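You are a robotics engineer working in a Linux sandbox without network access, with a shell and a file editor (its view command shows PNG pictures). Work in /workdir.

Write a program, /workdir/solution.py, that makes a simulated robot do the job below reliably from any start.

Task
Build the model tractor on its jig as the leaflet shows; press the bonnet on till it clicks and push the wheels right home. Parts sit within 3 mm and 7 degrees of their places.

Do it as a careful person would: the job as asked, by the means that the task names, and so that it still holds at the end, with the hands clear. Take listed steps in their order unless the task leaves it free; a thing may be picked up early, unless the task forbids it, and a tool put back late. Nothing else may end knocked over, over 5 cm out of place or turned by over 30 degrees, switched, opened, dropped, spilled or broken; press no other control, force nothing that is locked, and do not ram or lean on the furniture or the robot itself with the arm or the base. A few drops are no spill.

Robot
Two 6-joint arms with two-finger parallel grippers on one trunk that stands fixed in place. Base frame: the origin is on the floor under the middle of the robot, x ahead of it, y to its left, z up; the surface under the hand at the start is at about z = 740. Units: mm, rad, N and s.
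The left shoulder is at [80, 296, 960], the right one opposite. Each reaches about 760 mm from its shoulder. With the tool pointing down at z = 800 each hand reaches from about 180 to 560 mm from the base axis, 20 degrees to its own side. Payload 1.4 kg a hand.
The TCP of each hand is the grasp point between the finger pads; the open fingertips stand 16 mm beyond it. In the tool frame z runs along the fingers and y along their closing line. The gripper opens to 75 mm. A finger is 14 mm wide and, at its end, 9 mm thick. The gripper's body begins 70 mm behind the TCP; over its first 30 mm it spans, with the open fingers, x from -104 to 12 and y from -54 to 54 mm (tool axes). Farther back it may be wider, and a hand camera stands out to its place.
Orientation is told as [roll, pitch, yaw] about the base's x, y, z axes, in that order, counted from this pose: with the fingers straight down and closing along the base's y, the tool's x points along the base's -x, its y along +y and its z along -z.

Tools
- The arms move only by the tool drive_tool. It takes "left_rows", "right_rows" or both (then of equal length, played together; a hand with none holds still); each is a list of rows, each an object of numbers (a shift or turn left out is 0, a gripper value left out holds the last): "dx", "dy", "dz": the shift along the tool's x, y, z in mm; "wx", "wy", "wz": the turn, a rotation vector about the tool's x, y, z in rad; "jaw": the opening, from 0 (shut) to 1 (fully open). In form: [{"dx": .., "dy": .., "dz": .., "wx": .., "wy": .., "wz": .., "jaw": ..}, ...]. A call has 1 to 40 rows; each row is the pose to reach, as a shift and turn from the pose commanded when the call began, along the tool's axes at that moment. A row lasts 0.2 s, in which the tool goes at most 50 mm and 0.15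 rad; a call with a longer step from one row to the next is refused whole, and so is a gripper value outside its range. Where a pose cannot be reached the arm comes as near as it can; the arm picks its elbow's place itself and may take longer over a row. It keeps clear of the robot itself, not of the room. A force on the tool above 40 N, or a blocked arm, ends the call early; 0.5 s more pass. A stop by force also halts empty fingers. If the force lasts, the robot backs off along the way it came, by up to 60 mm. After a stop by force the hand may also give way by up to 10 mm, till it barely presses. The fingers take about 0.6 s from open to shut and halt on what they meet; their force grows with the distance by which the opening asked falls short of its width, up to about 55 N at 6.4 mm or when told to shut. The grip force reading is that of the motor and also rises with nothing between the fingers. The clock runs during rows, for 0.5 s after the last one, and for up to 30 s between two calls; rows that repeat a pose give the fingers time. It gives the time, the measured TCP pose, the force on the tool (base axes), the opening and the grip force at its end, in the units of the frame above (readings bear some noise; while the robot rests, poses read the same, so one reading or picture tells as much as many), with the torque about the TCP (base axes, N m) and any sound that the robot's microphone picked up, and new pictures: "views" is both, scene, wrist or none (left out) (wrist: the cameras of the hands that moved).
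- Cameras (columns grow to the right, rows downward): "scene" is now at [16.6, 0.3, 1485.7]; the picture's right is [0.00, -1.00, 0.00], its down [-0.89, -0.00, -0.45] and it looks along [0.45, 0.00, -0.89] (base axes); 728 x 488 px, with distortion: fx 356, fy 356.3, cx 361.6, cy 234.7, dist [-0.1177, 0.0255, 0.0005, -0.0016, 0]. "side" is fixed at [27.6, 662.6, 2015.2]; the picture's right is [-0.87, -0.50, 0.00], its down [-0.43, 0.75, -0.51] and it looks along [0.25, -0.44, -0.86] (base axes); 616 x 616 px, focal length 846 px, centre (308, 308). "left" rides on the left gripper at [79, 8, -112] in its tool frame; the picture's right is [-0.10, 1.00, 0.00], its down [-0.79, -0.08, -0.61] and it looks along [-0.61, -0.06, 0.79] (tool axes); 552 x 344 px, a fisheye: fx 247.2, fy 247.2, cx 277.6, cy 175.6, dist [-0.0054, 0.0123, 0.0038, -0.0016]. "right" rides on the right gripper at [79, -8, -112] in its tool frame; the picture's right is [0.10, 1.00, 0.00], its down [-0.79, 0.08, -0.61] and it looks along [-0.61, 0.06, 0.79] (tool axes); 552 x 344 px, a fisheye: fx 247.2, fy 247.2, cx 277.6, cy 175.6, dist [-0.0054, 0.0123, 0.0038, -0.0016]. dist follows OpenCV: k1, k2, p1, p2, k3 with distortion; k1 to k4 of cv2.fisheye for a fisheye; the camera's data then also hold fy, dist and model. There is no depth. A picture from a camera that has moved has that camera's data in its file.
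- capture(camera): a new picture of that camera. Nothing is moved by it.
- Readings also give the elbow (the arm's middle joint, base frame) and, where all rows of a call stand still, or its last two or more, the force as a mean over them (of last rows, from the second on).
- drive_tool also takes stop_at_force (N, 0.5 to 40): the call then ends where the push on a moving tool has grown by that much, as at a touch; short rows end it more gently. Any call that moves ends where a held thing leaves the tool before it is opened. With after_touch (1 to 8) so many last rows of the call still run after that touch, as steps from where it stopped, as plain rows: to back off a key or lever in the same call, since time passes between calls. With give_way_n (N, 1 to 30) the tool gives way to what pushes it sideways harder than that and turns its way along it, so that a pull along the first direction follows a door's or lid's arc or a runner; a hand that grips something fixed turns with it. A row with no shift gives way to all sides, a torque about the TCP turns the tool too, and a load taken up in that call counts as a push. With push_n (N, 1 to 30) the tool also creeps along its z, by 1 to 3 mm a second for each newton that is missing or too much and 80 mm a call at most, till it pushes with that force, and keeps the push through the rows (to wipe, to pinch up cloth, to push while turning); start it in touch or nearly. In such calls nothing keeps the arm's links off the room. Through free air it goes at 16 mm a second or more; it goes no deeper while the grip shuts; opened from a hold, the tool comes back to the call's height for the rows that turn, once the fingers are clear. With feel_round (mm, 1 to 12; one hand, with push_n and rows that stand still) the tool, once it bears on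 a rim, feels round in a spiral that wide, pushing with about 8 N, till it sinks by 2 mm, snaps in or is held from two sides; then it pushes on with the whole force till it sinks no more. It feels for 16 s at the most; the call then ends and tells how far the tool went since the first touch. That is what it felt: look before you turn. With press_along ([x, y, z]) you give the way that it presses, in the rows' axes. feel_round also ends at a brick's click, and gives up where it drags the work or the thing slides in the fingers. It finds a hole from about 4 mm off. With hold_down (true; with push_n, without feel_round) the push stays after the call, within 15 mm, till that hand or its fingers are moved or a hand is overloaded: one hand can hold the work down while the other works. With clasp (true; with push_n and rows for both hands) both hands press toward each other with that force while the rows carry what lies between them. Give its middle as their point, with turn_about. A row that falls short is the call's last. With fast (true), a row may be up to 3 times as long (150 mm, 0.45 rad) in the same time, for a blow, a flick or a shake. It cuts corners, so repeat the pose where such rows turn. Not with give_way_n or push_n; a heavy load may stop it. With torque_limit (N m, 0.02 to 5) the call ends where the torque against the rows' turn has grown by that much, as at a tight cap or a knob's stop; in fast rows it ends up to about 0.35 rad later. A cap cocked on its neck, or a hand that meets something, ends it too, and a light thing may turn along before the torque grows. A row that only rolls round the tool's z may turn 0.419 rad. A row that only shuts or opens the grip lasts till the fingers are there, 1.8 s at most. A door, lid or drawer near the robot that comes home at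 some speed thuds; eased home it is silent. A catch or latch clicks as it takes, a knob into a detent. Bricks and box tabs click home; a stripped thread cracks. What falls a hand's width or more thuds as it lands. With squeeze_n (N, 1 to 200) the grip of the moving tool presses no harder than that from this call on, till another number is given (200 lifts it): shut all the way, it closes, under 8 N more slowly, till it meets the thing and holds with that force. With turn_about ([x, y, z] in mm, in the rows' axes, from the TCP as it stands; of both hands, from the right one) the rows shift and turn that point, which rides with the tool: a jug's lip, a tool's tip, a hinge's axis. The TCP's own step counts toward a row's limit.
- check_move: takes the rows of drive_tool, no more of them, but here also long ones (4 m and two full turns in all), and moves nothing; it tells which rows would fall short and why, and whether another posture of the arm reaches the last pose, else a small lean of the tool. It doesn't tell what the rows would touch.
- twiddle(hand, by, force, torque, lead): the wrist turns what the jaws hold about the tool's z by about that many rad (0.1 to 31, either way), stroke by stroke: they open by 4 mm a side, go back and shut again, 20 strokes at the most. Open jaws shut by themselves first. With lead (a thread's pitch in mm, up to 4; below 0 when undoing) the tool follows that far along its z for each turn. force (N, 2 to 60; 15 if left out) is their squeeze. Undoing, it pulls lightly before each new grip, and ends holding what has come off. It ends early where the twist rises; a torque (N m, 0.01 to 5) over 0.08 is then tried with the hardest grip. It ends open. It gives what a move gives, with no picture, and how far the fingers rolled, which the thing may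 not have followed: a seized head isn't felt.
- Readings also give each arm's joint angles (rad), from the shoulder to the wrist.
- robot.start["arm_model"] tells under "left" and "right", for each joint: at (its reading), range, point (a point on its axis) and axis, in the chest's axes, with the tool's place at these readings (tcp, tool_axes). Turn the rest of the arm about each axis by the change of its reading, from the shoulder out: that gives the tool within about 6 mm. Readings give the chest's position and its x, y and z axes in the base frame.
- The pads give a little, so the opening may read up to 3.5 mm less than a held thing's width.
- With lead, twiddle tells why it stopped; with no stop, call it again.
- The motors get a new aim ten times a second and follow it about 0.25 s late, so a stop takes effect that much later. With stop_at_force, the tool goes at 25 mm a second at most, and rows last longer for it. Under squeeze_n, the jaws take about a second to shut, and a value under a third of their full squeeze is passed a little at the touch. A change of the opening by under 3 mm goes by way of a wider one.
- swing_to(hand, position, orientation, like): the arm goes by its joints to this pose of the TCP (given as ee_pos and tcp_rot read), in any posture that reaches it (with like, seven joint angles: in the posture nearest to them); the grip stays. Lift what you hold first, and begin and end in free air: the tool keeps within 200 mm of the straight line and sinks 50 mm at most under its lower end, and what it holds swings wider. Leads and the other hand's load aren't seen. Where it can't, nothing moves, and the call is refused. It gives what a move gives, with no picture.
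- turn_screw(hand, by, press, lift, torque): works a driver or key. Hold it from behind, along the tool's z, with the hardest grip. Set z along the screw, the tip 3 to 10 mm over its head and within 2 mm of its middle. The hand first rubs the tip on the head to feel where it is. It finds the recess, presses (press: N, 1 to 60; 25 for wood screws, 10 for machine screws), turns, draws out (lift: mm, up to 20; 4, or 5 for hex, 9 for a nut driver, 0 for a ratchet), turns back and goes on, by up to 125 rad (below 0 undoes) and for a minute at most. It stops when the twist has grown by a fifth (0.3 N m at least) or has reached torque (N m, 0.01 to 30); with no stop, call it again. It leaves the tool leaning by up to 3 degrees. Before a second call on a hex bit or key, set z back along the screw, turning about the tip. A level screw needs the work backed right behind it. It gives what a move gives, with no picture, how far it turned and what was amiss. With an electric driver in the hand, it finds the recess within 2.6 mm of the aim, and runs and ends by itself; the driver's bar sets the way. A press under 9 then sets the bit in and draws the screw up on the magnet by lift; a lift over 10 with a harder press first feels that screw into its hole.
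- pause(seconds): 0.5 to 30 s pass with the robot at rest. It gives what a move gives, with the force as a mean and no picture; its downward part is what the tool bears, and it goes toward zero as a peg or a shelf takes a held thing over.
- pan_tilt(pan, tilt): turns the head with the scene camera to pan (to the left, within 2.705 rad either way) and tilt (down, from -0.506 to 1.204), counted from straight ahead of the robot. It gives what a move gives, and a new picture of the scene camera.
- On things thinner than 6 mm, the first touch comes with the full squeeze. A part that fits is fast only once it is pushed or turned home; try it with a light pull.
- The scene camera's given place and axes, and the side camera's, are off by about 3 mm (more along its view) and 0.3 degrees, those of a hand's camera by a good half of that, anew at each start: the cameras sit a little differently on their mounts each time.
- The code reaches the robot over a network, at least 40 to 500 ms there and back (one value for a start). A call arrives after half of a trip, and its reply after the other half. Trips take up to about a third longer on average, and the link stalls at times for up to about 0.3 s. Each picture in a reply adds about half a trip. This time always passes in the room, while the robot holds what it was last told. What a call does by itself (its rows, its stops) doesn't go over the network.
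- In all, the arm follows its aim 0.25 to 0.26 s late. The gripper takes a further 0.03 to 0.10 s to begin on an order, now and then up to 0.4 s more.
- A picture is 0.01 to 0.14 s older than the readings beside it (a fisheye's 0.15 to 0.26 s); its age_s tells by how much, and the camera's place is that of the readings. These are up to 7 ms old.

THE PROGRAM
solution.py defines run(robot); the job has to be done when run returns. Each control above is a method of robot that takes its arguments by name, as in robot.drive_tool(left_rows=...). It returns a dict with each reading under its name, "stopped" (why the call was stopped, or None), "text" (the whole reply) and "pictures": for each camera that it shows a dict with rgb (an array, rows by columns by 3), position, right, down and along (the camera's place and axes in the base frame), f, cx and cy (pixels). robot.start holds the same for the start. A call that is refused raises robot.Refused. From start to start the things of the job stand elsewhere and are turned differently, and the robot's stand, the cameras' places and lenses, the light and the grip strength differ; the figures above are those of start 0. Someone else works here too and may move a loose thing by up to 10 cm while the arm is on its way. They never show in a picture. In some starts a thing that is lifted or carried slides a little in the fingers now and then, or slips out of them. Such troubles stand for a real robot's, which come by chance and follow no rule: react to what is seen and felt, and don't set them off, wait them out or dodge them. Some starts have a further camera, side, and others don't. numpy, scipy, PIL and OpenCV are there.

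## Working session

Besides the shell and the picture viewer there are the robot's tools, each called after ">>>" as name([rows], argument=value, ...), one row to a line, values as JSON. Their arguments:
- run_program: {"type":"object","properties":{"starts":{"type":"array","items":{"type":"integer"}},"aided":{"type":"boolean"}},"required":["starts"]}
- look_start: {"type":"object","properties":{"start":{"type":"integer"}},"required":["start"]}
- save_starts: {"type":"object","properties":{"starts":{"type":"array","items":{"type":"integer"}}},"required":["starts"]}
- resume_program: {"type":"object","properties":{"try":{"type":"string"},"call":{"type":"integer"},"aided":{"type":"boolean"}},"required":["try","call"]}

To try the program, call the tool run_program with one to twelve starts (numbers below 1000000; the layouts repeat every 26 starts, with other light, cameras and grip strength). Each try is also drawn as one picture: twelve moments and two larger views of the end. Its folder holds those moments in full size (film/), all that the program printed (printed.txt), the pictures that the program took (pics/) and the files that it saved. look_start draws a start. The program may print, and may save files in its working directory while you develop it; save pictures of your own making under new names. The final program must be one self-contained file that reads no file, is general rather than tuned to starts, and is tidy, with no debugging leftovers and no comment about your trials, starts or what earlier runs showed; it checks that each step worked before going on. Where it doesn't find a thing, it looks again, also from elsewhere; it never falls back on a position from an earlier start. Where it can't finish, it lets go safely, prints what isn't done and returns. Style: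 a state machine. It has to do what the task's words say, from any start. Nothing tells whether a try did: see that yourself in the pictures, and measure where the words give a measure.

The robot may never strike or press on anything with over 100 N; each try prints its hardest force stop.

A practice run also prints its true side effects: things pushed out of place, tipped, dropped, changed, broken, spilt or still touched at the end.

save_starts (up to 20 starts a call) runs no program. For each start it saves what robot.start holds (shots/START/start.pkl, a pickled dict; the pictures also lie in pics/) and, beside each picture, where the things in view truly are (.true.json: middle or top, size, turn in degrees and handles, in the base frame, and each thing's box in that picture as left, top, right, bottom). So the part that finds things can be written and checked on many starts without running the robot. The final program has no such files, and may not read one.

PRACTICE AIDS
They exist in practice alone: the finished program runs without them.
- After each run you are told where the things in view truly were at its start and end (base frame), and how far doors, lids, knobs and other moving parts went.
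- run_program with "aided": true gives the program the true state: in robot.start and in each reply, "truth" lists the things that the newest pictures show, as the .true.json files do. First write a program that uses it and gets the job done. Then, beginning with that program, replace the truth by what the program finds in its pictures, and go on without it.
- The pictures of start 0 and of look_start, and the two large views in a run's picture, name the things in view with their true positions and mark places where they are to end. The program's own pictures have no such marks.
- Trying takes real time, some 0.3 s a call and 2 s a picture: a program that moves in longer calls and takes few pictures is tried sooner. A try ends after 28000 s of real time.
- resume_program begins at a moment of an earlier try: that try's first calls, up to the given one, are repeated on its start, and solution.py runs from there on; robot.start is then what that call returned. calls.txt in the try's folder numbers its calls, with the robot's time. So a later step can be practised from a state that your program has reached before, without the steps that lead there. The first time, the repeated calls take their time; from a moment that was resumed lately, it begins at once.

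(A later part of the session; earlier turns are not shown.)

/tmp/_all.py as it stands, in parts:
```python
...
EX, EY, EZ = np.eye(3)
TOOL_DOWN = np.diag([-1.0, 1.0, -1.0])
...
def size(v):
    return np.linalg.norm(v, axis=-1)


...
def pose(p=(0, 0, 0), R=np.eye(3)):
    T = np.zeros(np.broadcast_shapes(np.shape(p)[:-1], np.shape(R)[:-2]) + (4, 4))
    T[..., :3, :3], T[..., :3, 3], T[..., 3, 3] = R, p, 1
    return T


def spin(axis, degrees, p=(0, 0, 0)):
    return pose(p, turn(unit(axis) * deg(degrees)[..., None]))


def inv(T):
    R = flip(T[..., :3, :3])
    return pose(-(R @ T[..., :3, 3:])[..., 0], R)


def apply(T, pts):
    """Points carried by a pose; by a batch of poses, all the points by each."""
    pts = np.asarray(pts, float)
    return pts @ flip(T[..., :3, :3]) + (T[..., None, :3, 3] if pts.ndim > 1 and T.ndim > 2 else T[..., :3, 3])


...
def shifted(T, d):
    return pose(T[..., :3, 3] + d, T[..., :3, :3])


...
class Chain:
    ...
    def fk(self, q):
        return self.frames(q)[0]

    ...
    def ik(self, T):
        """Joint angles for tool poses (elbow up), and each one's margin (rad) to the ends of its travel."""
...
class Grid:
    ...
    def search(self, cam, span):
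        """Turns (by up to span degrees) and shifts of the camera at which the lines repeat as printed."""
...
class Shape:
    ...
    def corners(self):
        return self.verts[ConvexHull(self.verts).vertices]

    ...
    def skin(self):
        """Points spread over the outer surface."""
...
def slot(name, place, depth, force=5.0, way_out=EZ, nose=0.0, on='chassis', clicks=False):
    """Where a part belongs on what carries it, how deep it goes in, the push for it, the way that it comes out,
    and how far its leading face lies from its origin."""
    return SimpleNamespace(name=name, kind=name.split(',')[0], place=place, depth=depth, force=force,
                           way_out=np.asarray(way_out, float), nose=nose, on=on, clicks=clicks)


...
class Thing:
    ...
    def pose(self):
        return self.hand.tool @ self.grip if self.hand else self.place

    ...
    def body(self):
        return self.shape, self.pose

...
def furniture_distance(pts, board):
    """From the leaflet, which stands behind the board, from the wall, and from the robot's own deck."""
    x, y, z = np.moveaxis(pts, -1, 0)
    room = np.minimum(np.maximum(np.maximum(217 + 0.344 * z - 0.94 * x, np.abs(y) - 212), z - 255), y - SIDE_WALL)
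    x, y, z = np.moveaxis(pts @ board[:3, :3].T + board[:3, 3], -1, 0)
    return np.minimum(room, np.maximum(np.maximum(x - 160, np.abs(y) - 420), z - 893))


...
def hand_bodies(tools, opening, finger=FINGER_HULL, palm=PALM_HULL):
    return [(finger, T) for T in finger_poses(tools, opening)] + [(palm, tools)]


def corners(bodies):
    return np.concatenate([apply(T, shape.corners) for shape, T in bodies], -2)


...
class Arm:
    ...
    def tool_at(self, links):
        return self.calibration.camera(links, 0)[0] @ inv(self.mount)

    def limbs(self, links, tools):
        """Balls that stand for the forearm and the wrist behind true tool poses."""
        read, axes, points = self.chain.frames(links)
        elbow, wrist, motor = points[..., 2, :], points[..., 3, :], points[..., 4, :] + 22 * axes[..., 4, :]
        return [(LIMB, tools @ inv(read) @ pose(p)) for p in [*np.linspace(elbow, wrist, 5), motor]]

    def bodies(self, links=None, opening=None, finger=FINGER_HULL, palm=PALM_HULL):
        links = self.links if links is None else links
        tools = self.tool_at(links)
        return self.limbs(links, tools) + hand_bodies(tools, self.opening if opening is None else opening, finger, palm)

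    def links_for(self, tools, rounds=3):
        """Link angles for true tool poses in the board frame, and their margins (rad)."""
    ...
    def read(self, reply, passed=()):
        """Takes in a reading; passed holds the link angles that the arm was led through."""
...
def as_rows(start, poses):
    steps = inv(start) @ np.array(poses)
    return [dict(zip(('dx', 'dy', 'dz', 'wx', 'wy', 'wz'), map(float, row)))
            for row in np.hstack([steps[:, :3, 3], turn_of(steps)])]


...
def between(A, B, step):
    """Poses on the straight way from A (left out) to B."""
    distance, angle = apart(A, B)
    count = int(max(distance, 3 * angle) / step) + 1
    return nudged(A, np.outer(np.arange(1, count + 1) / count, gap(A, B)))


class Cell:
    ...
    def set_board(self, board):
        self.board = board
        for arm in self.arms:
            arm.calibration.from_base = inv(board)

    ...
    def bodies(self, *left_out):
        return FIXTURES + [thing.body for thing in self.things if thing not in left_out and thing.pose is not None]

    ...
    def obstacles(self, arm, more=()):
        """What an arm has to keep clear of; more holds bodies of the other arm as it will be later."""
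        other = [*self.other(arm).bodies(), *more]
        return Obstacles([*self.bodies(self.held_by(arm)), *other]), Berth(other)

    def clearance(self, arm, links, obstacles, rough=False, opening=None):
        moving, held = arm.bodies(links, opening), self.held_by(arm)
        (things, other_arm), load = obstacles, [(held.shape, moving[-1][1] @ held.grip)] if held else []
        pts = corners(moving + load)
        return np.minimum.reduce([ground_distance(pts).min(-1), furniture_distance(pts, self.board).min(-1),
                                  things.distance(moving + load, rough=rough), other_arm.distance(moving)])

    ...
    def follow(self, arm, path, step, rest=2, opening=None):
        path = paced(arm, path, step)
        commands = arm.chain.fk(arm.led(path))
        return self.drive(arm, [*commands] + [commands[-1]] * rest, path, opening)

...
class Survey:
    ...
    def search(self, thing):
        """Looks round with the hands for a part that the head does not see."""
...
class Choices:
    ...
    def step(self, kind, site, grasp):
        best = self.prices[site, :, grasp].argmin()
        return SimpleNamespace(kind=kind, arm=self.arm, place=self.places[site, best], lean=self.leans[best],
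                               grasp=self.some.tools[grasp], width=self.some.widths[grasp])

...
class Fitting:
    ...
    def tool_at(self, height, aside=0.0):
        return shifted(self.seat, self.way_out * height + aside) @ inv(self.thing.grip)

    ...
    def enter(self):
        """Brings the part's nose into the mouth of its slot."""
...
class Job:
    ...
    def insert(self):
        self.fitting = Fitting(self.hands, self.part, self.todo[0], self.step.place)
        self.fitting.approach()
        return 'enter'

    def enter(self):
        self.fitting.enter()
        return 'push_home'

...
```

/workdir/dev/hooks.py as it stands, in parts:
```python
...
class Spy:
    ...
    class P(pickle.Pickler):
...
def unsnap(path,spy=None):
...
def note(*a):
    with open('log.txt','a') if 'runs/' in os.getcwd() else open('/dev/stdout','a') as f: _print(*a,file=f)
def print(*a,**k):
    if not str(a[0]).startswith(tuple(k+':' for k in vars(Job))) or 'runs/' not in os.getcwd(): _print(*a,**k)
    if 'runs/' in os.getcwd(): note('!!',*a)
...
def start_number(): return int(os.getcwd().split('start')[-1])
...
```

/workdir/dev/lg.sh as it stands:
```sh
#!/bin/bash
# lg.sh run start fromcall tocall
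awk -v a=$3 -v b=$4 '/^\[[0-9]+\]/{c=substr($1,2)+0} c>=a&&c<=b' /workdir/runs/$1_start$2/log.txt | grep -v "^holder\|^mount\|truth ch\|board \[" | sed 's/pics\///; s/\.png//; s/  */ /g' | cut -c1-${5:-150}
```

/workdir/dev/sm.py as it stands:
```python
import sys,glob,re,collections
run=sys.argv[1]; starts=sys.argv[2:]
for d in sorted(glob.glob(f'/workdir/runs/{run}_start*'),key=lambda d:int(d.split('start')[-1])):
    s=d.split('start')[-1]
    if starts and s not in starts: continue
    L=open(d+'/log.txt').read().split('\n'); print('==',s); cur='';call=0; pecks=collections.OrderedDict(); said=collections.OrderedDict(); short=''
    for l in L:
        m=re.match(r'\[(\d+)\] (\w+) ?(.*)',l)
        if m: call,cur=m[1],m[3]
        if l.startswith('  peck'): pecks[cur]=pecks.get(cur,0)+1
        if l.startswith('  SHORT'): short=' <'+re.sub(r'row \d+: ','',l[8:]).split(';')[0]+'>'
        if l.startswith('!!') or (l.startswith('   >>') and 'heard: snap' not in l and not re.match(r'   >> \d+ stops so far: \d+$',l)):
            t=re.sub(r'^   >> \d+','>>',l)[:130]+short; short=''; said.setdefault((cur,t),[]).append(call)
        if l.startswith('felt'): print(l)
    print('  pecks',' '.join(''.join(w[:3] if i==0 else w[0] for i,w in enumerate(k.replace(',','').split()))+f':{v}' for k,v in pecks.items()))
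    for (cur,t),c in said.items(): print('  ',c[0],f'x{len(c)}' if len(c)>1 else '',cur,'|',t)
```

```bash
cd /workdir; grep -h "SHORT" runs/028_start*/log.txt | cut -c1-150 | sort | uniq -c | sort -rn | head; python3 dev/sm.py 028 | cut -c1-170 | head -90
```

```text
      4   SHORT row 40: the arm would meet the robot's body; short by 11.0 mm and 0.017 rad; no clear posture reaches the last
      2   SHORT row 40: the arm would meet the robot's body; short by 13.0 mm and 0.035 rad; no clear posture reaches the last
      2   SHORT row 25: the arm would meet the robot's body; short by 10.0 mm and 0.035 rad; no clear posture reaches the last
      1   SHORT row 9: the arm would meet the robot's body; short by 6.0 mm and 0.0 rad; no clear posture reaches the last pos
      1   SHORT row 40: the arm would meet the robot's body; short by 14.0 mm and 0.035 rad; no clear posture reaches the last
      1   SHORT row 39: the arm would meet the robot's body; short by 4.0 mm and 0.017 rad; no clear posture reaches the last 
      1   SHORT row 39: the arm would meet the robot's body; short by 15.0 mm and 0.035 rad; no clear posture reaches the last
      1   SHORT row 39: the arm would meet the robot's body; short by 10.0 mm and 0.017 rad; no clear posture reaches the last
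      1   SHORT row 36: the arm would meet the robot's body; short by 10.0 mm and 0.035 rad; no clear posture reaches the last
      1   SHORT row 26: the arm would meet the robot's body; short by 16.0 mm and 0.052 rad; no clear posture reaches the last
== 0
felt [ 0.3 -2.  -1.6 -5.2 -2.3 -7.8] [ 7.2 19.4  9.5 66.9 48.6 32.5] [ 26.6  53.5  34.9 199.  157.2  93.5]
  pecks rad:1 eng:1 bon:2 exh:1 sea:2 stew:2 mudr:1 mudl:1 frowr:1 reawr:13 reawl:2
   184  exhaust | !! examine: the exhaust is not where it seemed to be
   300  steering wheel | !! take: the left hand does not get to its place
   382  mudguard, right | !! hand_over: the right hand has no clear way
   490  mudguard, left | !! take: the left hand does not get to its place
   650 x11 front wheel, left | !! insert: the left hand has no clear way
   662  front wheel, left | !! SKIP front wheel, left
   835  engine | !! the engine is not right home
   848  engine | !! not done: engine
   848  engine | !! rss 287 cpu 170
== 1
felt [ 1.8 -1.1  3.   1.2 -0.9 -9.5] [ 9.7 22.   9.6 74.  58.2 43.5] [ 30.2  66.5  33.6 230.5 158.5 117.3]
  pecks rad:1 eng:1 bon:2 exh:2 sea:1 stew:1 mudr:1 mudl:2 frowr:7 frowl:2 reawr:32 reawl:15
   422  mudguard, left | !! enter: the left arm cannot go that way <the arm would meet the robot's body>
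   668 x2 rear wheel, right | !! enter: the rear wheel does not go in
   873  rear wheel, left | !! enter: the rear wheel does not go in
   979  engine | !! the engine is not right home
   1005  engine | !! not done: engine
   1005  engine | !! rss 315 cpu 131
== 3
felt [-2.3  0.9 -4.  -7.7  7.2 -0.7] [ 9.  22.7 14.2 82.4 40.3 34.8] [ 28.7  62.   49.2 216.2 119.   93.5]
  pecks rad:1 eng:1 bon:2 exh:2 sea:9 stew:2 mudr:1 mudl:1 frowr:1
   144  bonnet | >> stops so far: 1, the hardest at 40 N | stopped in row 1 (left hand): the force on the tool passed its limit at 40 N (the readin
   144  bonnet | !! take: the left hand was stopped in row 1 (left hand): the force on the tool passed its limit at 40 N (the readings are from aft
   154 x2 bonnet | >> stops so far: 1, the hardest at 40 N
   521 x6 mudguard, left | !! insert: the right hand has no clear way
   617  front wheel, right | !! check: the front wheel is not in its slot
   630 x10 front wheel, right | !! examine: the front wheel is not where it seemed to be
   788  front wheel, right | !! SKIP front wheel, right
   797 x5 front wheel, left | !! make_room: no grasp takes the front wheel to its place
   843  front wheel, left | !! not done: front wheel, left; rear wheel, right; rear wheel, left
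   843  front wheel, left | !! rss 320 cpu 185
== 6
felt [ 2.5  0.9  5.6  4.3 -3.  -7.9] [10.  25.5 13.5 82.  50.  42.2] [ 34.1  66.1  51.1 217.4 212.6 126.4]
  pecks rad:1 eng:1 bon:1 exh:1 stew:1 mudr:1 mudl:3 frowr:49 frowl:1 reawr:13 reawl:1
   192 x2 exhaust | >> heard: pop
   221 x5 seat | !! make_room: no grasp takes the seat to its place
   272  seat | !! SKIP seat
   330  mudguard, right | !! hand_over: the left hand has no clear way
   477  front wheel, right | !! hand_over: the front wheel is not where it was
   507 x3 front wheel, right | !! enter: the front wheel does not go in
   766 x2 front wheel, right | !! push_home: the front wheel has missed its slot
   1095  radiator | !! the radiator is not right home
   1123   | !! the tractor is built
   1123   | !! rss 294 cpu 150
== 19
felt [-0.9  0.4 -1.   9.2  1.9 -6.3] [ 6.7 19.2 10.7 68.4 44.4 27. ] [ 25.7  49.5  37.  201.9 162.8  87.7]
  pecks rad:1 eng:5 bon:13 exh:43 sea:1 stew:3 mudr:1 mudl:1 frowr:16
   87  radiator | !! the radiator is not right home
   283 x3 exhaust | !! enter: the exhaust does not go in
   799  mudguard, left | !! take: the left hand does not get to its place
   883  front wheel, right | !! enter: the front wheel does not go in
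   1013 x8 front wheel, left | !! insert: the right arm cannot go that way <the arm would meet the robot's body>
   1053  front wheel, left | !! enter: the right arm cannot go that way <the arm would meet the robot's body>
   1054  front wheel, left | !! recover: the right arm cannot go that way <the arm would meet the robot's body>
   1060  front wheel, left | !! insert: the right hand has no clear way
   1072  front wheel, left | !! SKIP front wheel, left
   1083  rear wheel, right | !! take: the right hand has not got the rear wheel as meant
   1100 x5 rear wheel, right | !! take: the right hand does not get to its place
   1196 x5 rear wheel, right | !! take: the right hand has no clear way
   1205  rear wheel, right | !! not done: rear wheel, right; rear wheel, left
   1205  rear wheel, right | !! rss 304 cpu 279
== 23
felt [-1.6 -4.1 -3.  -8.9  6.2 -6.4] [ 6.9 21.1 10.7 76.  36.9 34.1] [ 25.8  55.7  42.5 216.9 155.8 118.2]
  pecks rad:1 eng:8 bon:1 exh:1 sea:1 stew:3 mudr:1 frowr:1
   35  radiator | !! examine: the radiator is not where it seemed to be
   436 x5 mudguard, left | !! make_room: no grasp takes the mudguard to its place
   491  mudguard, left | !! SKIP mudguard, left
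   573  front wheel, left | !! insert: the left hand has no clear way
   578 x10 front wheel, left | !! insert: the left arm cannot go that way <the arm would meet the robot's body>
   608  front wheel, left | !! not done: front wheel, left; rear wheel, right; rear wheel, left
   608  front wheel, left | !! rss 295 cpu 89
```

View /workdir/start0/pics/000_side.png

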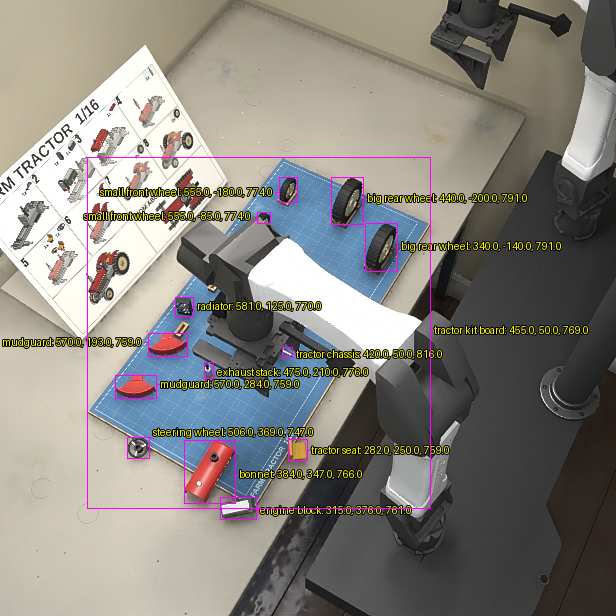

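```bash
cd /workdir; cat > dev/p2.py <<'EOF'
def run(robot):
    spy=Spy(robot); job=Job(spy); cell=job.cell; L,R=cell.arms
    rng=np.random.default_rng(start_number())
    for a in cell.arms: cell.follow(a,[a.home],32)
    out=[]
    for B in (L,R):
        n=0
        while n<110:
            G=spin(EZ,rng.uniform(-110,110),(rng.uniform(200,400),rng.uniform(-60,330)*B.sign,rng.uniform(760,900)))@spin(EY,rng.uniform(-90,0))@spin(EZ,rng.uniform(-180,180))@pose(R=TOOL_DOWN)
            g,m=B.chain.ik(G)
            if m<0.05: continue
            H=shifted(G,np.array([110,0,90.]))
            line=between(H,G,5.1); qs,ms=B.chain.ik(line)
            if ms.min()<0.03 or np.abs(np.diff(qs,axis=0)).max()>0.1: continue
            pts=corners(B.limbs(g[None],G[None])+hand_bodies(G[None],75.))[0]
            if np.maximum(pts[:,0]-160,pts[:,2]-893).min()>10: continue
            n+=1
            path=np.vstack([np.linspace(B.home,qs[0],12)[1:],qs[1:]])[:40]
            try: r=spy.check_move(**{B.side+'_rows':as_rows(B.command,B.chain.fk(path))})
            except robot.Refused as e: note('refused',e); continue
            out.append((B.side,path,r['text']))
    pickle.dump((robot.start,out),open('probe.pkl','wb'))
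EOF
python3 dev/mk.py dev/hooks.py dev/p2.py; cat dev/mk.py
```

```text
2720 lines
"""usage: mk.py [exp.py]  -> writes solution.py from src/*.py (+ the experiment, which overrides run)"""
import glob,sys
src='\n\n'.join(open(f).read().rstrip('\n')+'\n' for f in sorted(glob.glob('/workdir/src/*.py')))
for f in sys.argv[1:]: src+='\n\n'+open(f).read()
compile(src,'solution.py','exec')
open('/workdir/solution.py','w').write(src); print(len(src.splitlines()),'lines')
```

>>> run_program(starts=[0,1,2], aided=true)

```text
start 0: the program ran to its end; ended at 98 s after 224 calls; force stops 0; side effects: none; picture: runs/029_start0/film.png
truly, at the start (base frame, mm): engine block middle [315.0, 376.0, 761.0], turned 39.0 degrees; radiator middle [581.0, 125.0, 770.0], turned 112.0 degrees; exhaust stack middle [475.0, 210.0, 776.0], turned -90.0 degrees; steering wheel middle [506.0, 369.0, 747.0], turned -12.0 degrees; tractor seat middle [282.0, 250.0, 759.0], turned 35.0 degrees; mudguard middle [570.0, 284.0, 759.0], turned -148.0 degrees; big rear wheel middle [340.0, -140.0, 791.0], turned -90.0 degrees; small front wheel middle [555.0, -85.0, 774.0], turned -90.0 degrees; mudguard middle [570.0, 193.0, 759.0], turned -140.0 degrees; big rear wheel middle [440.0, -200.0, 791.0], turned -90.0 degrees; small front wheel middle [555.0, -180.0, 774.0], turned -90.0 degrees; bonnet middle [384.0, 347.0, 766.0], turned 93.0 degrees; tractor chassis middle [420.0, 50.0, 816.0], turned -90.0 degrees; tractor kit board middle [455.0, 50.0, 769.0], turned -90.0 degrees
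truly, at the end (base frame, mm): engine block middle [315.0, 376.0, 761.0], turned 39.0 degrees; radiator middle [581.0, 125.0, 770.0], turned 112.0 degrees; exhaust stack middle [475.0, 210.0, 776.0], turned -90.0 degrees; steering wheel middle [506.0, 369.0, 747.0], turned -12.0 degrees; tractor seat middle [282.0, 250.0, 759.0], turned 35.0 degrees; mudguard middle [570.0, 284.0, 759.0], turned -148.0 degrees; big rear wheel middle [340.0, -140.0, 791.0], turned -90.0 degrees; small front wheel middle [555.0, -85.0, 774.0], turned -90.0 degrees; mudguard middle [570.0, 193.0, 759.0], turned -140.0 degrees; big rear wheel middle [440.0, -200.0, 791.0], turned -90.0 degrees; small front wheel middle [555.0, -180.0, 774.0], turned -90.0 degrees; bonnet middle [384.0, 347.0, 766.0], turned 93.0 degrees

start 1: the program ran to its end; ended at 62 s after 224 calls; force stops 0; side effects: none; picture: runs/029_start1/film.png
truly, at the start (base frame, mm): engine block middle [353.0, 58.0, 765.0], turned 46.0 degrees; radiator middle [503.0, 373.0, 760.0], turned -98.0 degrees; exhaust stack middle [525.0, 160.0, 776.0], turned -90.0 degrees; steering wheel middle [545.0, 309.0, 756.0], turned -3.0 degrees; tractor seat middle [392.0, 210.0, 769.0], turned -74.0 degrees; mudguard middle [415.0, 128.0, 759.0], turned -13.0 degrees; big rear wheel middle [390.0, -190.0, 791.0], turned -90.0 degrees; small front wheel middle [605.0, -135.0, 774.0], turned -90.0 degrees; mudguard middle [553.0, -178.0, 759.0], turned 138.0 degrees; big rear wheel middle [490.0, -250.0, 791.0], turned -90.0 degrees; small front wheel middle [605.0, -230.0, 774.0], turned -90.0 degrees; bonnet middle [508.0, 221.0, 766.0], turned 12.0 degrees; tractor chassis middle [470.0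, 0.0, 816.0], turned -90.0 degrees; tractor kit board middle [505.0, 0.0, 769.0], turned -90.0 degrees
truly, at the end (base frame, mm): engine block middle [353.0, 58.0, 765.0], turned 46.0 degrees; radiator middle [503.0, 373.0, 760.0], turned -98.0 degrees; exhaust stack middle [525.0, 160.0, 776.0], turned -90.0 degrees; steering wheel middle [545.0, 309.0, 756.0], turned -3.0 degrees; tractor seat middle [392.0, 210.0, 769.0], turned -74.0 degrees; mudguard middle [415.0, 128.0, 759.0], turned -13.0 degrees; big rear wheel middle [390.0, -190.0, 791.0], turned -90.0 degrees; small front wheel middle [605.0, -135.0, 774.0], turned -90.0 degrees; mudguard middle [553.0, -178.0, 759.0], turned 138.0 degrees; big rear wheel middle [490.0, -250.0, 791.0], turned -90.0 degrees; small front wheel middle [605.0, -230.0, 774.0], turned -90.0 degrees; bonnet middle [508.0, 221.0, 766.0], turned 12.0 degrees

start 2: the program ran to its end; ended at 34 s after 224 calls; force stops 0; side effects: none; picture: runs/029_start2/film.png
truly, at the start (base frame, mm): engine block middle [414.0, 368.0, 755.0], turned 98.0 degrees; radiator middle [262.0, 236.0, 760.0], turned -45.0 degrees; exhaust stack middle [475.0, 160.0, 776.0], turned -90.0 degrees; steering wheel middle [435.0, 293.0, 756.0], turned 88.0 degrees; tractor seat middle [604.0, 73.0, 769.0], turned 125.0 degrees; mudguard middle [466.0, 116.0, 759.0], turned 3.0 degrees; big rear wheel middle [340.0, -190.0, 791.0], turned -90.0 degrees; small front wheel middle [555.0, -135.0, 774.0], turned -90.0 degrees; mudguard middle [484.0, -221.0, 759.0], turned -98.0 degrees; big rear wheel middle [440.0, -250.0, 791.0], turned -90.0 degrees; small front wheel middle [555.0, -230.0, 774.0], turned -90.0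 degrees; bonnet middle [405.0, 206.0, 766.0], turned -90.0 degrees; tractor chassis middle [420.0, 0.0, 816.0], turned -90.0 degrees; tractor kit board middle [455.0, 0.0, 769.0], turned -90.0 degrees
truly, at the end (base frame, mm): engine block middle [414.0, 368.0, 755.0], turned 98.0 degrees; radiator middle [262.0, 236.0, 760.0], turned -45.0 degrees; exhaust stack middle [475.0, 160.0, 776.0], turned -90.0 degrees; steering wheel middle [435.0, 293.0, 756.0], turned 88.0 degrees; tractor seat middle [604.0, 73.0, 769.0], turned 125.0 degrees; mudguard middle [466.0, 116.0, 759.0], turned 3.0 degrees; big rear wheel middle [340.0, -190.0, 791.0], turned -90.0 degrees; small front wheel middle [555.0, -135.0, 774.0], turned -90.0 degrees; mudguard middle [484.0, -221.0, 759.0], turned -98.0 degrees; big rear wheel middle [440.0, -250.0, 791.0], turned -90.0 degrees; small front wheel middle [555.0, -230.0, 774.0], turned -90.0 degrees; bonnet middle [405.0, 206.0, 766.0], turned -90.0 degrees
```

```bash
cd /workdir; cat > dev/p2a.py <<'EOF'
exec(open('/workdir/dev/world.py').read())
import re,collections
D=[];why_=collections.Counter()
for s in (0,1,2):
    st,out_=pickle.load(open(f'/workdir/runs/029_start{s}/probe.pkl','rb')); c=Cell(SimpleNamespace(start=st)); c.set_board(pose()); arms={a.side:a for a in c.arms}
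    print(st['chest position'], arms['left'].chain.points[0])
    for side,path,text in out_:
        A=arms[side]; m=re.search(r'\(row (\d+): ([^;]*);',text); why_[m[2] if m else None]+=1
        r=int(m[1])-1 if m else len(path)
        if m and 'body' not in m[2]: continue
        D.append((A,path,r))
print(why_)
pickle.dump([(A.side,A.chain,p,r) for A,p,r in D],open('/tmp/body.pkl','wb')) if 0 else 0
def deck(p,X=160,Z=893,Y=420,Z0=-1000):
    d=np.stack([p[...,0]-X,np.abs(p[...,1])-Y,np.maximum(p[...,2]-Z,Z0-p[...,2])],-1)
    return size(np.maximum(d,0))+np.minimum(d.max(-1),0)
rows=[]
for A,path,r in D:
    if r>=len(path): q=path[-1:]; 
    else: q=path[r-1:r+1]
    b=A.limbs(q,A.chain.fk(q))+hand_bodies(A.chain.fk(q),75.)
    d=np.array([deck(apply(T,sh.skin)).min(-1) for sh,T in b])
    k=d[:,-1].argmin(); sh,T=b[k]; P=apply(T[-1],sh.skin); p=P[deck(P).argmin()]
    rows.append((r<len(path),d[k,-1],d[:,0].min(),k,*p,*apply(inv(b[-1][1][-1]),p)))
rows=np.array(rows); hit=rows[rows[:,0]==1]; free=rows[rows[:,0]==0]
print(len(hit),len(free))
for k in range(9):
    h=hit[hit[:,3]==k]; f=free[free[:,3]==k]
    if len(h): print(k,len(h),'hit at',np.percentile(h[:,1],[0,10,50,90,100]).round(), 'free min',np.sort(f[:,1])[:5].round())
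print(hit[np.argsort(-hit[:,1])][:25,1:].round().astype(int))
print(hit[np.argsort(hit[:,1])][:10,1:].round().astype(int))
EOF
OMP_NUM_THREADS=1 timeout 500 python3 dev/p2a.py
```

```text
[0.1, 0.2, 960.1] [ 60.1 300.2 919.2]
[-0.1, 0.1, 960.0] [ 59.8 300.1 919.1]
[0.1, 0.0, 959.8] [ 60.  300.  918.9]
Counter({"the arm would meet the robot's body": 333, None: 310, 'joint 6 at its end (1 is at the shoulder)': 12, 'joint 4 at its end (1 is at the shoulder)': 3, 'joint 3 at its end (1 is at the shoulder)': 2})
333 310
3 1 hit at [-2. -2. -2. -2. -2.] free min []
4 6 hit at [-14. -13.  -6.   3.   8.] free min [-16. -16.  -4.  -3.  -3.]
5 9 hit at [-30. -29. -15.  -5.  -2.] free min [5.]
6 50 hit at [-26. -20.  -7.   2.  27.] free min [-22. -19. -18. -13. -13.]
7 38 hit at [-34. -21.  -7.   1.  48.] free min [-17. -13. -12. -11. -11.]
8 229 hit at [-63. -43. -14.  -3.  42.] free min [-48. -45. -43. -42. -42.]
[[  48   53    7  204 -361  912    7  -52  -12]
 [  42   45    8  144 -296  935  102   24  -94]
 [  27   32    6  185  303  904    6   62  -64]
 [  23   27    8  118  260  916  102  -24  -94]
 [  23   26    8  120  283  916  102   24  -94]
 [  17   20    8  125  302  910  102   24  -94]
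 [  16   19    8  141 -301  909  102  -24  -94]
 [  11   14    8  146  269  904  102  -24  -94]
 [   9   13    8  168 -424  815  -56  -29 -180]
 [   8   10    4  168  -30  884   17   28 -226]
 [   6   11    6  165  292  897    6   58  -39]
 [   4    7    7  164 -373  823    6  -62  -56]
 [   3    7    6  163 -283  850    6   62  -64]
 [   3    7    6  163 -187  841    6   62  -64]
 [   3    7    6  163  238  850    6   62  -64]
 [   2    6    7  162  290  845    6  -62  -64]
 [   2    6    6  162   23  844    6   62  -64]
 [   2    6    8  162  187  893  -44  -29 -150]
 [   2    6    6  162 -158  846    6   62  -64]
 [   2    6    6  162  -32  801 -102   62  -64]
 [   1    5    7  161 -193  847    6  -62  -64]
 [   1    5    7  161 -338  839 -102  -63  -64]
 [   1    5    7  161  149  772 -102  -62  -54]
 [   1    5    8  161   75  841  -56  -29 -200]
 [   1    5    8  161  413  830  -32   29 -200]]
[[ -63  -60    8   79  116  830  102  -24  -94]
 [ -62  -59    8   84   33  831  102  -24  -94]
 [ -62  -58    8   94   97  831  102  -24  -94]
 [ -57  -54    8  101  -12  836  102   14  -94]
 [ -56  -52    8  104  -11  830  102  -24  -94]
 [ -53  -50    8  105  -50  840  102   14  -94]
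 [ -53  -50    8  103  -97  840  102   24 -125]
 [ -52  -49    8  107   98  841  102   -5  -94]
 [ -51  -47    8  109   95  840  102   24  -94]
 [ -51  -48    8  108 -127  842  102   24 -136]]
```

```bash
cd /workdir; cat >> dev/p2a.py <<'EOF'
from scipy.optimize import minimize
def P_of(A,q):
    b=A.limbs(q,A.chain.fk(q))+hand_bodies(A.chain.fk(q),75.)
    return np.concatenate([apply(T,sh.skin[::2]) for sh,T in b[2:]],-2)
H=[];F=[]
for A,path,r in D:
    if r<len(path): H.append(P_of(A,path[r:r+1])[0]); F.append(P_of(A,path[r-1:r])[0])
    else: F.append(P_of(A,path[-1:])[0])
H=np.array(H,np.float32);F=np.array(F,np.float32); print(H.shape)
for X,Z0,Z in ((160,-1000,893),(160,800,893),(160,820,893),(160,780,893),(160,840,893),(150,800,893)):
    h=deck(H,X,Z,420,Z0).min(1); f=deck(F,X,Z,420,Z0).min(1)
    print(X,Z0,Z,np.percentile(h,[10,50,90,95,98]).round(),np.percentile(f,[0,2,5,10,30]).round())
pts=F.reshape(-1,3); k=(pts[:,0]<165)&(np.abs(pts[:,1])<420)
pts=pts[k]
for z in range(740,920,10):
    kk=(pts[:,2]>=z)&(pts[:,2]<z+10); print(z,kk.sum(),np.percentile(pts[kk,0],[0,1,10]).round() if kk.any() else '')
EOF
OMP_NUM_THREADS=1 timeout 500 python3 dev/p2a.py | tail -26
cat > dev/t.py <<'EOF'
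exec(open('/workdir/dev/world.py').read())
for s,call in ((0,'065'),(23,'057'),(19,'101'),(1,'042'),(3,'052')):
    fs=sorted(glob.glob(f'/workdir/runs/028_start{s}/snap_0{call}*insert.pkl')+glob.glob(f'/workdir/runs/028_start{s}/snap_{call}*insert.pkl')+glob.glob(f'/workdir/runs/028_start{s}/snap_0{call}*enter.pkl'))
    job=unsnap(fs[0])[0]; c=job.cell; a=job.part.hand; slot=job.todo[0]
    f=Fitting(job.hands,job.part,slot,job.step.place)
    print(s,fs[0][-22:],a.side,slot.name,c.board[:3,3],'hover',f.hover,'tool z',f.tool_at(0)[:3,2].round(2),'x',f.tool_at(0)[:3,0].round(2))
    for h in (0,slot.depth+13,slot.depth+f.hover):
        q,m=a.links_for(f.tool_at(h)); T=a.chain.fk(q)
        bt=corners(a.bodies(q[None],75.)); br=corners(a.limbs(q[None],T[None])+hand_bodies(T[None],75.))
        print('   h%.0f m%.2f true %.0f read %.0f'%(h,m,furniture_distance(bt,c.board).min(),furniture_distance(apply(inv(c.board),br),c.board).min()), br[0][furniture_distance(apply(inv(c.board),br),c.board).argmin()], 'clear %.0f'%c.clearance(a,q[None],c.obstacles(a))[0])
EOF
OMP_NUM_THREADS=1 timeout 500 python3 dev/t.py
```

```text
 [ -51  -48    8  108 -127  842  102   24 -136]]
(333, 4627, 3)
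160 -1000 893 [-31. -12.   1.   3.  20.] [-51. -41. -33. -26. -12.]
160 800 893 [-31. -11.   1.   4.  20.] [-46. -41. -33. -25. -11.]
160 820 893 [-31. -11.   2.   6.  20.] [-36. -35. -32. -25. -11.]
160 780 893 [-31. -12.   1.   3.  20.] [-51. -41. -33. -25. -11.]
160 840 893 [-25. -11.   5.  11.  26.] [-26. -26. -26. -24. -10.]
150 800 893 [-28.  -3.  11.  13.  22.] [-46. -38. -30. -22.  -6.]
740 21 [131. 132. 144.]
750 27 [125. 125. 134.]
760 26 [133. 134. 142.]
770 30 [136. 137. 148.]
780 44 [139. 140. 148.]
790 50 [142. 144. 152.]
800 57 [147. 147. 152.]
810 52 [142. 145. 150.]
820 85 [145. 145. 152.]
830 115 [114. 144. 151.]
840 193 [ 68.  73. 120.]
850 467 [ 51.  65. 110.]
860 1290 [ 48.  76. 117.]
870 2521 [ 40.  74. 118.]
880 3893 [ 46.  78. 115.]
890 5359 [ 57.  85. 113.]
900 6829 [ 54.  79. 110.]
910 7767 [ 55.  75. 106.]
0 0/snap_0650_insert.pkl left front wheel, left [419.   52.2 748.3] hover 21.0 tool z [ 0.8  0.  -0.6] x [-0.6 -0.  -0.8]
   h0 m0.56 true 44 read 50 [209.8  96.3 792.9] clear -5
   h29 m0.47 true 14 read 20 [180.4  96.1 793.1] clear 9
   h37 m0.45 true 6 read 12 [172.3  96.1 793.2] clear 6
23 3/snap_0573_insert.pkl left front wheel, left [422.1 -96.1 748.4] hover 21.0 tool z [ 0.8  0.  -0.6] x [-0.6 -0.  -0.8]
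   h0 m0.74 true 47 read 31 [190.8 -74.4 806. ] clear -12
   h29 m0.76 true 18 read -0 [159.8 -76.  806.3] clear -9
   h37 m0.76 true 10 read -9 [151.3 -76.5 806.4] clear -8
19 9/snap_1013_insert.pkl right front wheel, left [422.7 -53.2 745.9] hover 21.0 tool z [ 0.6 -0.4 -0.7] x [-0.8 -0.3 -0.5]
   h0 m0.41 true 52 read 33 [193.1  79.4 819.8] clear -5
   h29 m0.45 true 23 read 2 [162.4  79.4 820.3] clear 8
   h37 m0.46 true 15 read -6 [154.   79.4 820.5] clear 8Traceback (most recent call last):
  File "/workdir/dev/t.py", line 4, in <module>
    job=unsnap(fs[0])[0]; c=job.cell; a=job.part.hand; slot=job.todo[0]
               ~~^^^
IndexError: list index out of range
```

```bash
cd /workdir; cat > dev/p2b.py <<'EOF'
exec(open('/workdir/dev/world.py').read())
import re
D=[]
for s in (0,1,2):
    st,out_=pickle.load(open(f'/workdir/runs/029_start{s}/probe.pkl','rb')); c=Cell(SimpleNamespace(start=st)); c.set_board(pose()); arms={a.side:a for a in c.arms}
    for side,path,text in out_:
        A=arms[side]; m=re.search(r'\(row (\d+): ([^;]*);',text)
        if m and 'body' not in m[2]: continue
        D.append((A,path,int(m[1])-1 if m else len(path)))
def P_of(A,q):
    b=A.limbs(q,A.chain.fk(q))+hand_bodies(A.chain.fk(q),75.)
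    return np.concatenate([apply(T,sh.skin[::3]) for sh,T in b[2:]],-2)[0],np.concatenate([np.full(len(sh.skin[::3]),i+2) for i,(sh,T) in enumerate(b[2:])]),b[-1][1][0]
H=[];F=[];TH=[]
for A,path,r in D:
    if r<len(path): p,lab,T=P_of(A,path[r:r+1]); H.append(p); TH.append(T); F.append(P_of(A,path[r-1:r])[0])
    else: F.append(P_of(A,path[-1:])[0])
H=np.array(H,np.float32);F=np.array(F,np.float32)
def body(p,X,Z,R):
    d=np.stack([p[...,0]-X,np.abs(p[...,1])-420,p[...,2]-Z],-1)
    a=size(np.maximum(d,0))+np.minimum(d.max(-1),0)
    b=np.maximum(np.hypot(p[...,0]-60,np.abs(p[...,1])-300)-R,p[...,2]-1000)
    return a,b
for X,Z,R in ((160,893,0),(160,850,60),(160,850,80),(160,840,70),(150,840,70),(155,835,70),(160,860,70),(160,870,70)):
    h=np.minimum(*body(H,X,Z,R)).min(1); f=np.minimum(*body(F,X,Z,R)).min(1)
    print(X,Z,R,np.percentile(h,[2,10,50,90,95,98,100]).round(),np.percentile(f,[0,2,5,10,30]).round())
a,b=body(H,160,850,70); d=np.minimum(a,b); k=d.argmin(1); dd=d.min(1)
for i in np.argsort(-dd)[:22]: print('%.0f'%dd[i],lab[k[i]],H[i,k[i]].round(),apply(inv(TH[i]),H[i,k[i]]).round(),'deck' if a[i,k[i]]<b[i,k[i]] else 'col', 'tool z',TH[i][:3,2].round(1))
EOF
OMP_NUM_THREADS=1 timeout 500 python3 dev/p2b.py
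```

```text
160 893 0 [-49. -33. -11.   1.   4.  18.  49.] [-53. -42. -35. -27. -11.]
160 850 60 [-18. -10.   1.   8.  11.  14.  25.] [-35. -14.  -8.  -5.   3.]
160 850 80 [-34. -14.  -0.   8.  11.  13.  25.] [-45. -29. -18.  -8.   2.]
160 840 70 [-24. -11.   3.  14.  18.  20.  26.] [-35. -20. -10.  -4.   5.]
150 840 70 [-24.  -4.  11.  21.  23.  27.  35.] [-35. -19.  -8.   2.  12.]
155 835 70 [-24.  -7.   9.  20.  24.  27.  33.] [-35. -19.  -9.  -0.  11.]
160 860 70 [-24. -17.  -3.   4.   6.   8.  18.] [-35. -21. -16. -10.  -1.]
160 870 70 [-31. -21.  -6.   2.   4.   7.  14.] [-35. -26. -22. -15.  -4.]
25 8 [185. -64. 837.] [-104.   47. -100.] deck tool z [ 0.8 -0.6 -0.3]
18 8 [178. -35. 808.] [ -35.  -22. -200.] deck tool z [ 0.9  0.4 -0.2]
18 5 [114.  75. 868.] [ -53.   55. -161.] deck tool z [ 1.  -0.2 -0.1]
17 8 [177.  76. 846.] [   8.  -47. -100.] deck tool z [ 0.8  0.1 -0.6]
16 8 [166. -64. 865.] [ -29.   26. -143.] deck tool z [ 0.8  0.5 -0.4]
15 8 [175. -62. 823.] [-104.   47. -100.] deck tool z [ 0.8 -0.1 -0.6]
14 8 [  76. -193.  864.] [102.  -5. -94.] deck tool z [ 0.5 -0.1 -0.8]
13 8 [173. -38. 852.] [ -56.  -29. -190.] deck tool z [ 0.9  0.3 -0.4]
13 8 [166. -78. 862.] [ -35.  -22. -200.] deck tool z [ 0.9  0.2 -0.3]
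13 8 [ 171. -141.  857.] [ -56.   29. -170.] deck tool z [ 0.7 -0.4 -0.6]
13 4 [171. -80. 857.] [  -2.  -15. -254.] deck tool z [ 0.9  0.5 -0.2]
13 8 [166.  23. 861.] [ -29.   26. -143.] deck tool z [ 0.8  0.5 -0.5]
12 6 [170. -78. 857.] [-49.  46. -15.] deck tool z [ 0. -0. -1.]
12 8 [156. -33. 862.] [ -47.  -29. -139.] deck tool z [ 1.   0.1 -0.2]
12 4 [ 167. -118.  860.] [ -55.  -33. -227.] deck tool z [ 0.9  0.1 -0.4]
12 4 [172.  64. 820.] [  36.  -14. -225.] deck tool z [ 1.  -0.2 -0.1]
12 8 [167. 423. 858.] [ -59.   26. -183.] deck tool z [ 0.7 -0.4 -0.6]
11 8 [159. 296. 861.] [ 102.  -24. -115.] deck tool z [ 0.8  0.1 -0.6]
11 8 [ 171. -423.  811.] [ -59.  -26. -176.] deck tool z [ 0.5  0.9 -0.2]
11 6 [ 167. -121.  859.] [-45.  54. -19.] deck tool z [ 0.1  0.5 -0.8]
11 7 [156. 148. 861.] [-30. -50.  -1.] deck tool z [ 0.3 -0.5 -0.8]
11 8 [ 171. -168.  834.] [  8.  47. -81.] deck tool z [ 0.4 -0.7 -0.6]
```

```bash
cd /workdir; dev/lg.sh 028 1 640 790 130 | head -75
```

```text
[640] tick_off front wheel, left
[640] choose rear wheel, right
 plan 0.1 take/right insert/right
 plan 0.0 take/right insert/right
[645] examine rear wheel, right
 identify rear wheel rear wheel q0.81 e0.66 (20.0 -249.8 41.2|90.0 -0.4 0.4)
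 plan 0.0 take/right insert/right
[651] take rear wheel, right
 refit (-0.3 0.1 0.9|-0.1 0.4 -0.6) 0.72 128 702_right
 reach [1.3 0.8 3.2] [ 0.5 -0.1 -0.1]
 reach [-0. 0.4 0.1] [-0.2 -0.3 0.4]
 width 21.4 of 20.5 (-0.4 0.1 0.3|0.4 0.0 0.2)
 grip (-0.2 -1.3 -5.8|0.3 -0.1 -0.1) [68.3 68.5 68.8] 104 710_right
 plan 0.0 insert/right
[662] insert rear wheel, right
 grip (0.2 -1.5 -0.9|0.3 -0.2 -0.1) [72. 72.4 72.6] 237 716_left
[668] enter rear wheel, right
 hover [26.0 -0.9 -6.6|-0.1 1.7 -0.2] 0.72 bias [-2.6 -0.6 -6.6] [-0.2 1.7 -0.1] base (0.2 -0.3 -0.1|-0.0 0.1 -0.3) 2
 peck [ 0. -0. 0.] -0.3 [-0. -0.4 1.5] [23.9 -0.6 1.7|-0.4 -1.0 -0.1] 0.73 725_left
 peck [ 0. -0. 0.] -0.3 [ 0. -0.1 0.9] [23.8 -0.4 1.0|-0.3 -0.7 -0.3] 0.73 729_left
 peck [-0. 0. -0.1] 0.5 [-0. -1.2 -1.4] [24.7 -1.4 -1.3|-0.5 -0.9 -0.0] 0.73 733_left
 peck [-0. 0. -0.1] 0.2 [-0. -0.6 0. ] [24.3 -0.8 0.1|-0.3 -0.7 -0.0] 0.73 737_left
 peck [ 0. 0.1 -0.2] 0.6 [ 0. 0.3 -0.8] [24.8 0.1 -0.7|-0.2 -0.9 -0.1] 0.73 741_left
 peck [ 0. 0.1 -0. ] 0.4 [0. 0.5 0.1] [24.6 0.3 0.3|-0.3 -1.0 0.0] 0.73 745_left
 peck [-0. 0. -0.1] 0.3 [ 0. 0.1 -0.2] [24.5 -0.1 -0.0|-0.3 -1.1 -0.1] 0.72 749_left
 peck [-0. -0.3 -0.1] 0.1 [0. 0.3 0.4] [24.3 0.1 0.5|-0.3 -1.0 0.0] 0.72 753_left
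 peck [-0. -0.4 -0.4] 0.5 [-0. -0.1 -0.3] [24.7 -0.3 -0.2|-0.3 -0.8 -0.1] 0.72 757_left
 peck [-0. -0.9 0. ] 0.5 [-0. -1.1 -2.1] [24.7 -1.3 -2.0|-0.4 -0.9 -0.0] 0.73 761_left
 peck [-0. -0.9 0. ] 0.5 [-0. -1.3 -0.2] [24.7 -1.5 0.0|-0.3 -1.0 -0.1] 0.72 765_left
 peck [ 0. 1. -0.] 0.9 [0. 1.5 0.7] [25.1 1.3 0.8|-0.2 -0.6 -0.0] 0.72 769_left
 peck [ 0. 1. -0.3] 0.6 [-0. -0.2 -0.6] [24.8 -0.3 -0.5|-0.0 -0.6 -0.1] 0.70 773_left
 peck [ 0. 1. -0.3] 1.1 [ 0. 1.3 -1.4] [25.3 1.1 -1.4|-0.4 -0.6 -0.1] 0.71 778_left
!! enter: the rear wheel does not go in
[728] recover rear wheel, right
 finds (-0.5 0.3 0.4|-10.6 0.3 -0.4) 0.78 115 781_right
 plan 1.4 insert/right
[731] insert rear wheel, right
 grip (0.3 -1.1 -1.2|0.3 -0.1 0.1) [76.8 77. 76.5] 250 789_left
[739] enter rear wheel, right
 hover [31.4 -0.7 -2.6|-0.4 -0.2 -0.1] 0.75 bias [ 1.8 -0.3 -2.4] [-0.4 -0.1 -0. ] base (-0.1 -0.1 0.0|-0.0 -0.1 -0.4) 2
 peck [ 0. -0. 0.] -0.8 [-0. -0.2 1.3] [23.4 -0.4 1.4|-0.3 -0.3 -0.2] 0.74 797_left
 peck [ 0. -0. 0.] 0.7 [-0. -1.5 1. ] [24.9 -1.7 1.2|0.1 -0.4 -0.7] 0.73 801_left
 peck [ 0. -0. 0.] 0.6 [-0. -0.9 -0.8] [24.8 -1.1 -0.6|-0.2 -0.9 -0.1] 0.69 805_left
 peck [ 0. -0. 0.] 0.6 [-0. -1.1 0.1] [24.8 -1.3 0.3|-0.1 -0.6 -0.4] 0.72 809_left
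 peck [ 0. 0.1 -0. ] 0.7 [ 0. 0.1 -0.4] [24.9 -0.1 -0.2|-0.3 -0.5 -0.3] 0.74 813_left
 peck [0. 0.1 0.1] 0.9 [-0. -0.3 0.3] [25.1 -0.5 0.6|-0.3 -0.7 -0.4] 0.73 817_left
 peck [0. 0.4 0.1] 0.7 [ 0. 1.3 -0.2] [24.9 1.1 0.1|-0.2 -1.0 -0.2] 0.74 821_left
 peck [0. 0.3 0.1] 0.6 [ 0. -0.3 -1. ] [24.8 -0.6 -0.8|-0.2 -0.6 -0.6] 0.74 825_left
 peck [0. 0.3 0.1] 0.6 [-0. -0.4 -0. ] [24.8 -0.7 0.2|-0.2 -0.8 -0.6] 0.73 829_left
 peck [0. 0.4 0.3] 0.7 [ 0. 0.2 -0. ] [24.9 -0.0 0.2|-0.2 -0.7 -0.4] 0.72 834_left
 peck [0. 0.6 0.4] 0.7 [ 0. 0.8 -0. ] [24.9 0.6 0.2|-0.3 -0.6 -0.4] 0.73 838_left
 peck [0. 0.4 0.7] 0.7 [0. 0.6 0.4] [24.9 0.4 0.7|-0.2 -0.9 -0.4] 0.71 842_left
 peck [ 0. 0.6 -1.1] 0.8 [ 0. 0.9 -1.7] [25.0 0.7 -1.5|-0.3 -0.7 -0.5] 0.72 846_left
 peck [0. 0.3 0.9] 0.8 [-0. -0. 1.] [25.0 -0.3 1.3|-0.1 -0.8 -0.4] 0.72 850_left
!! enter: the rear wheel does not go in
```

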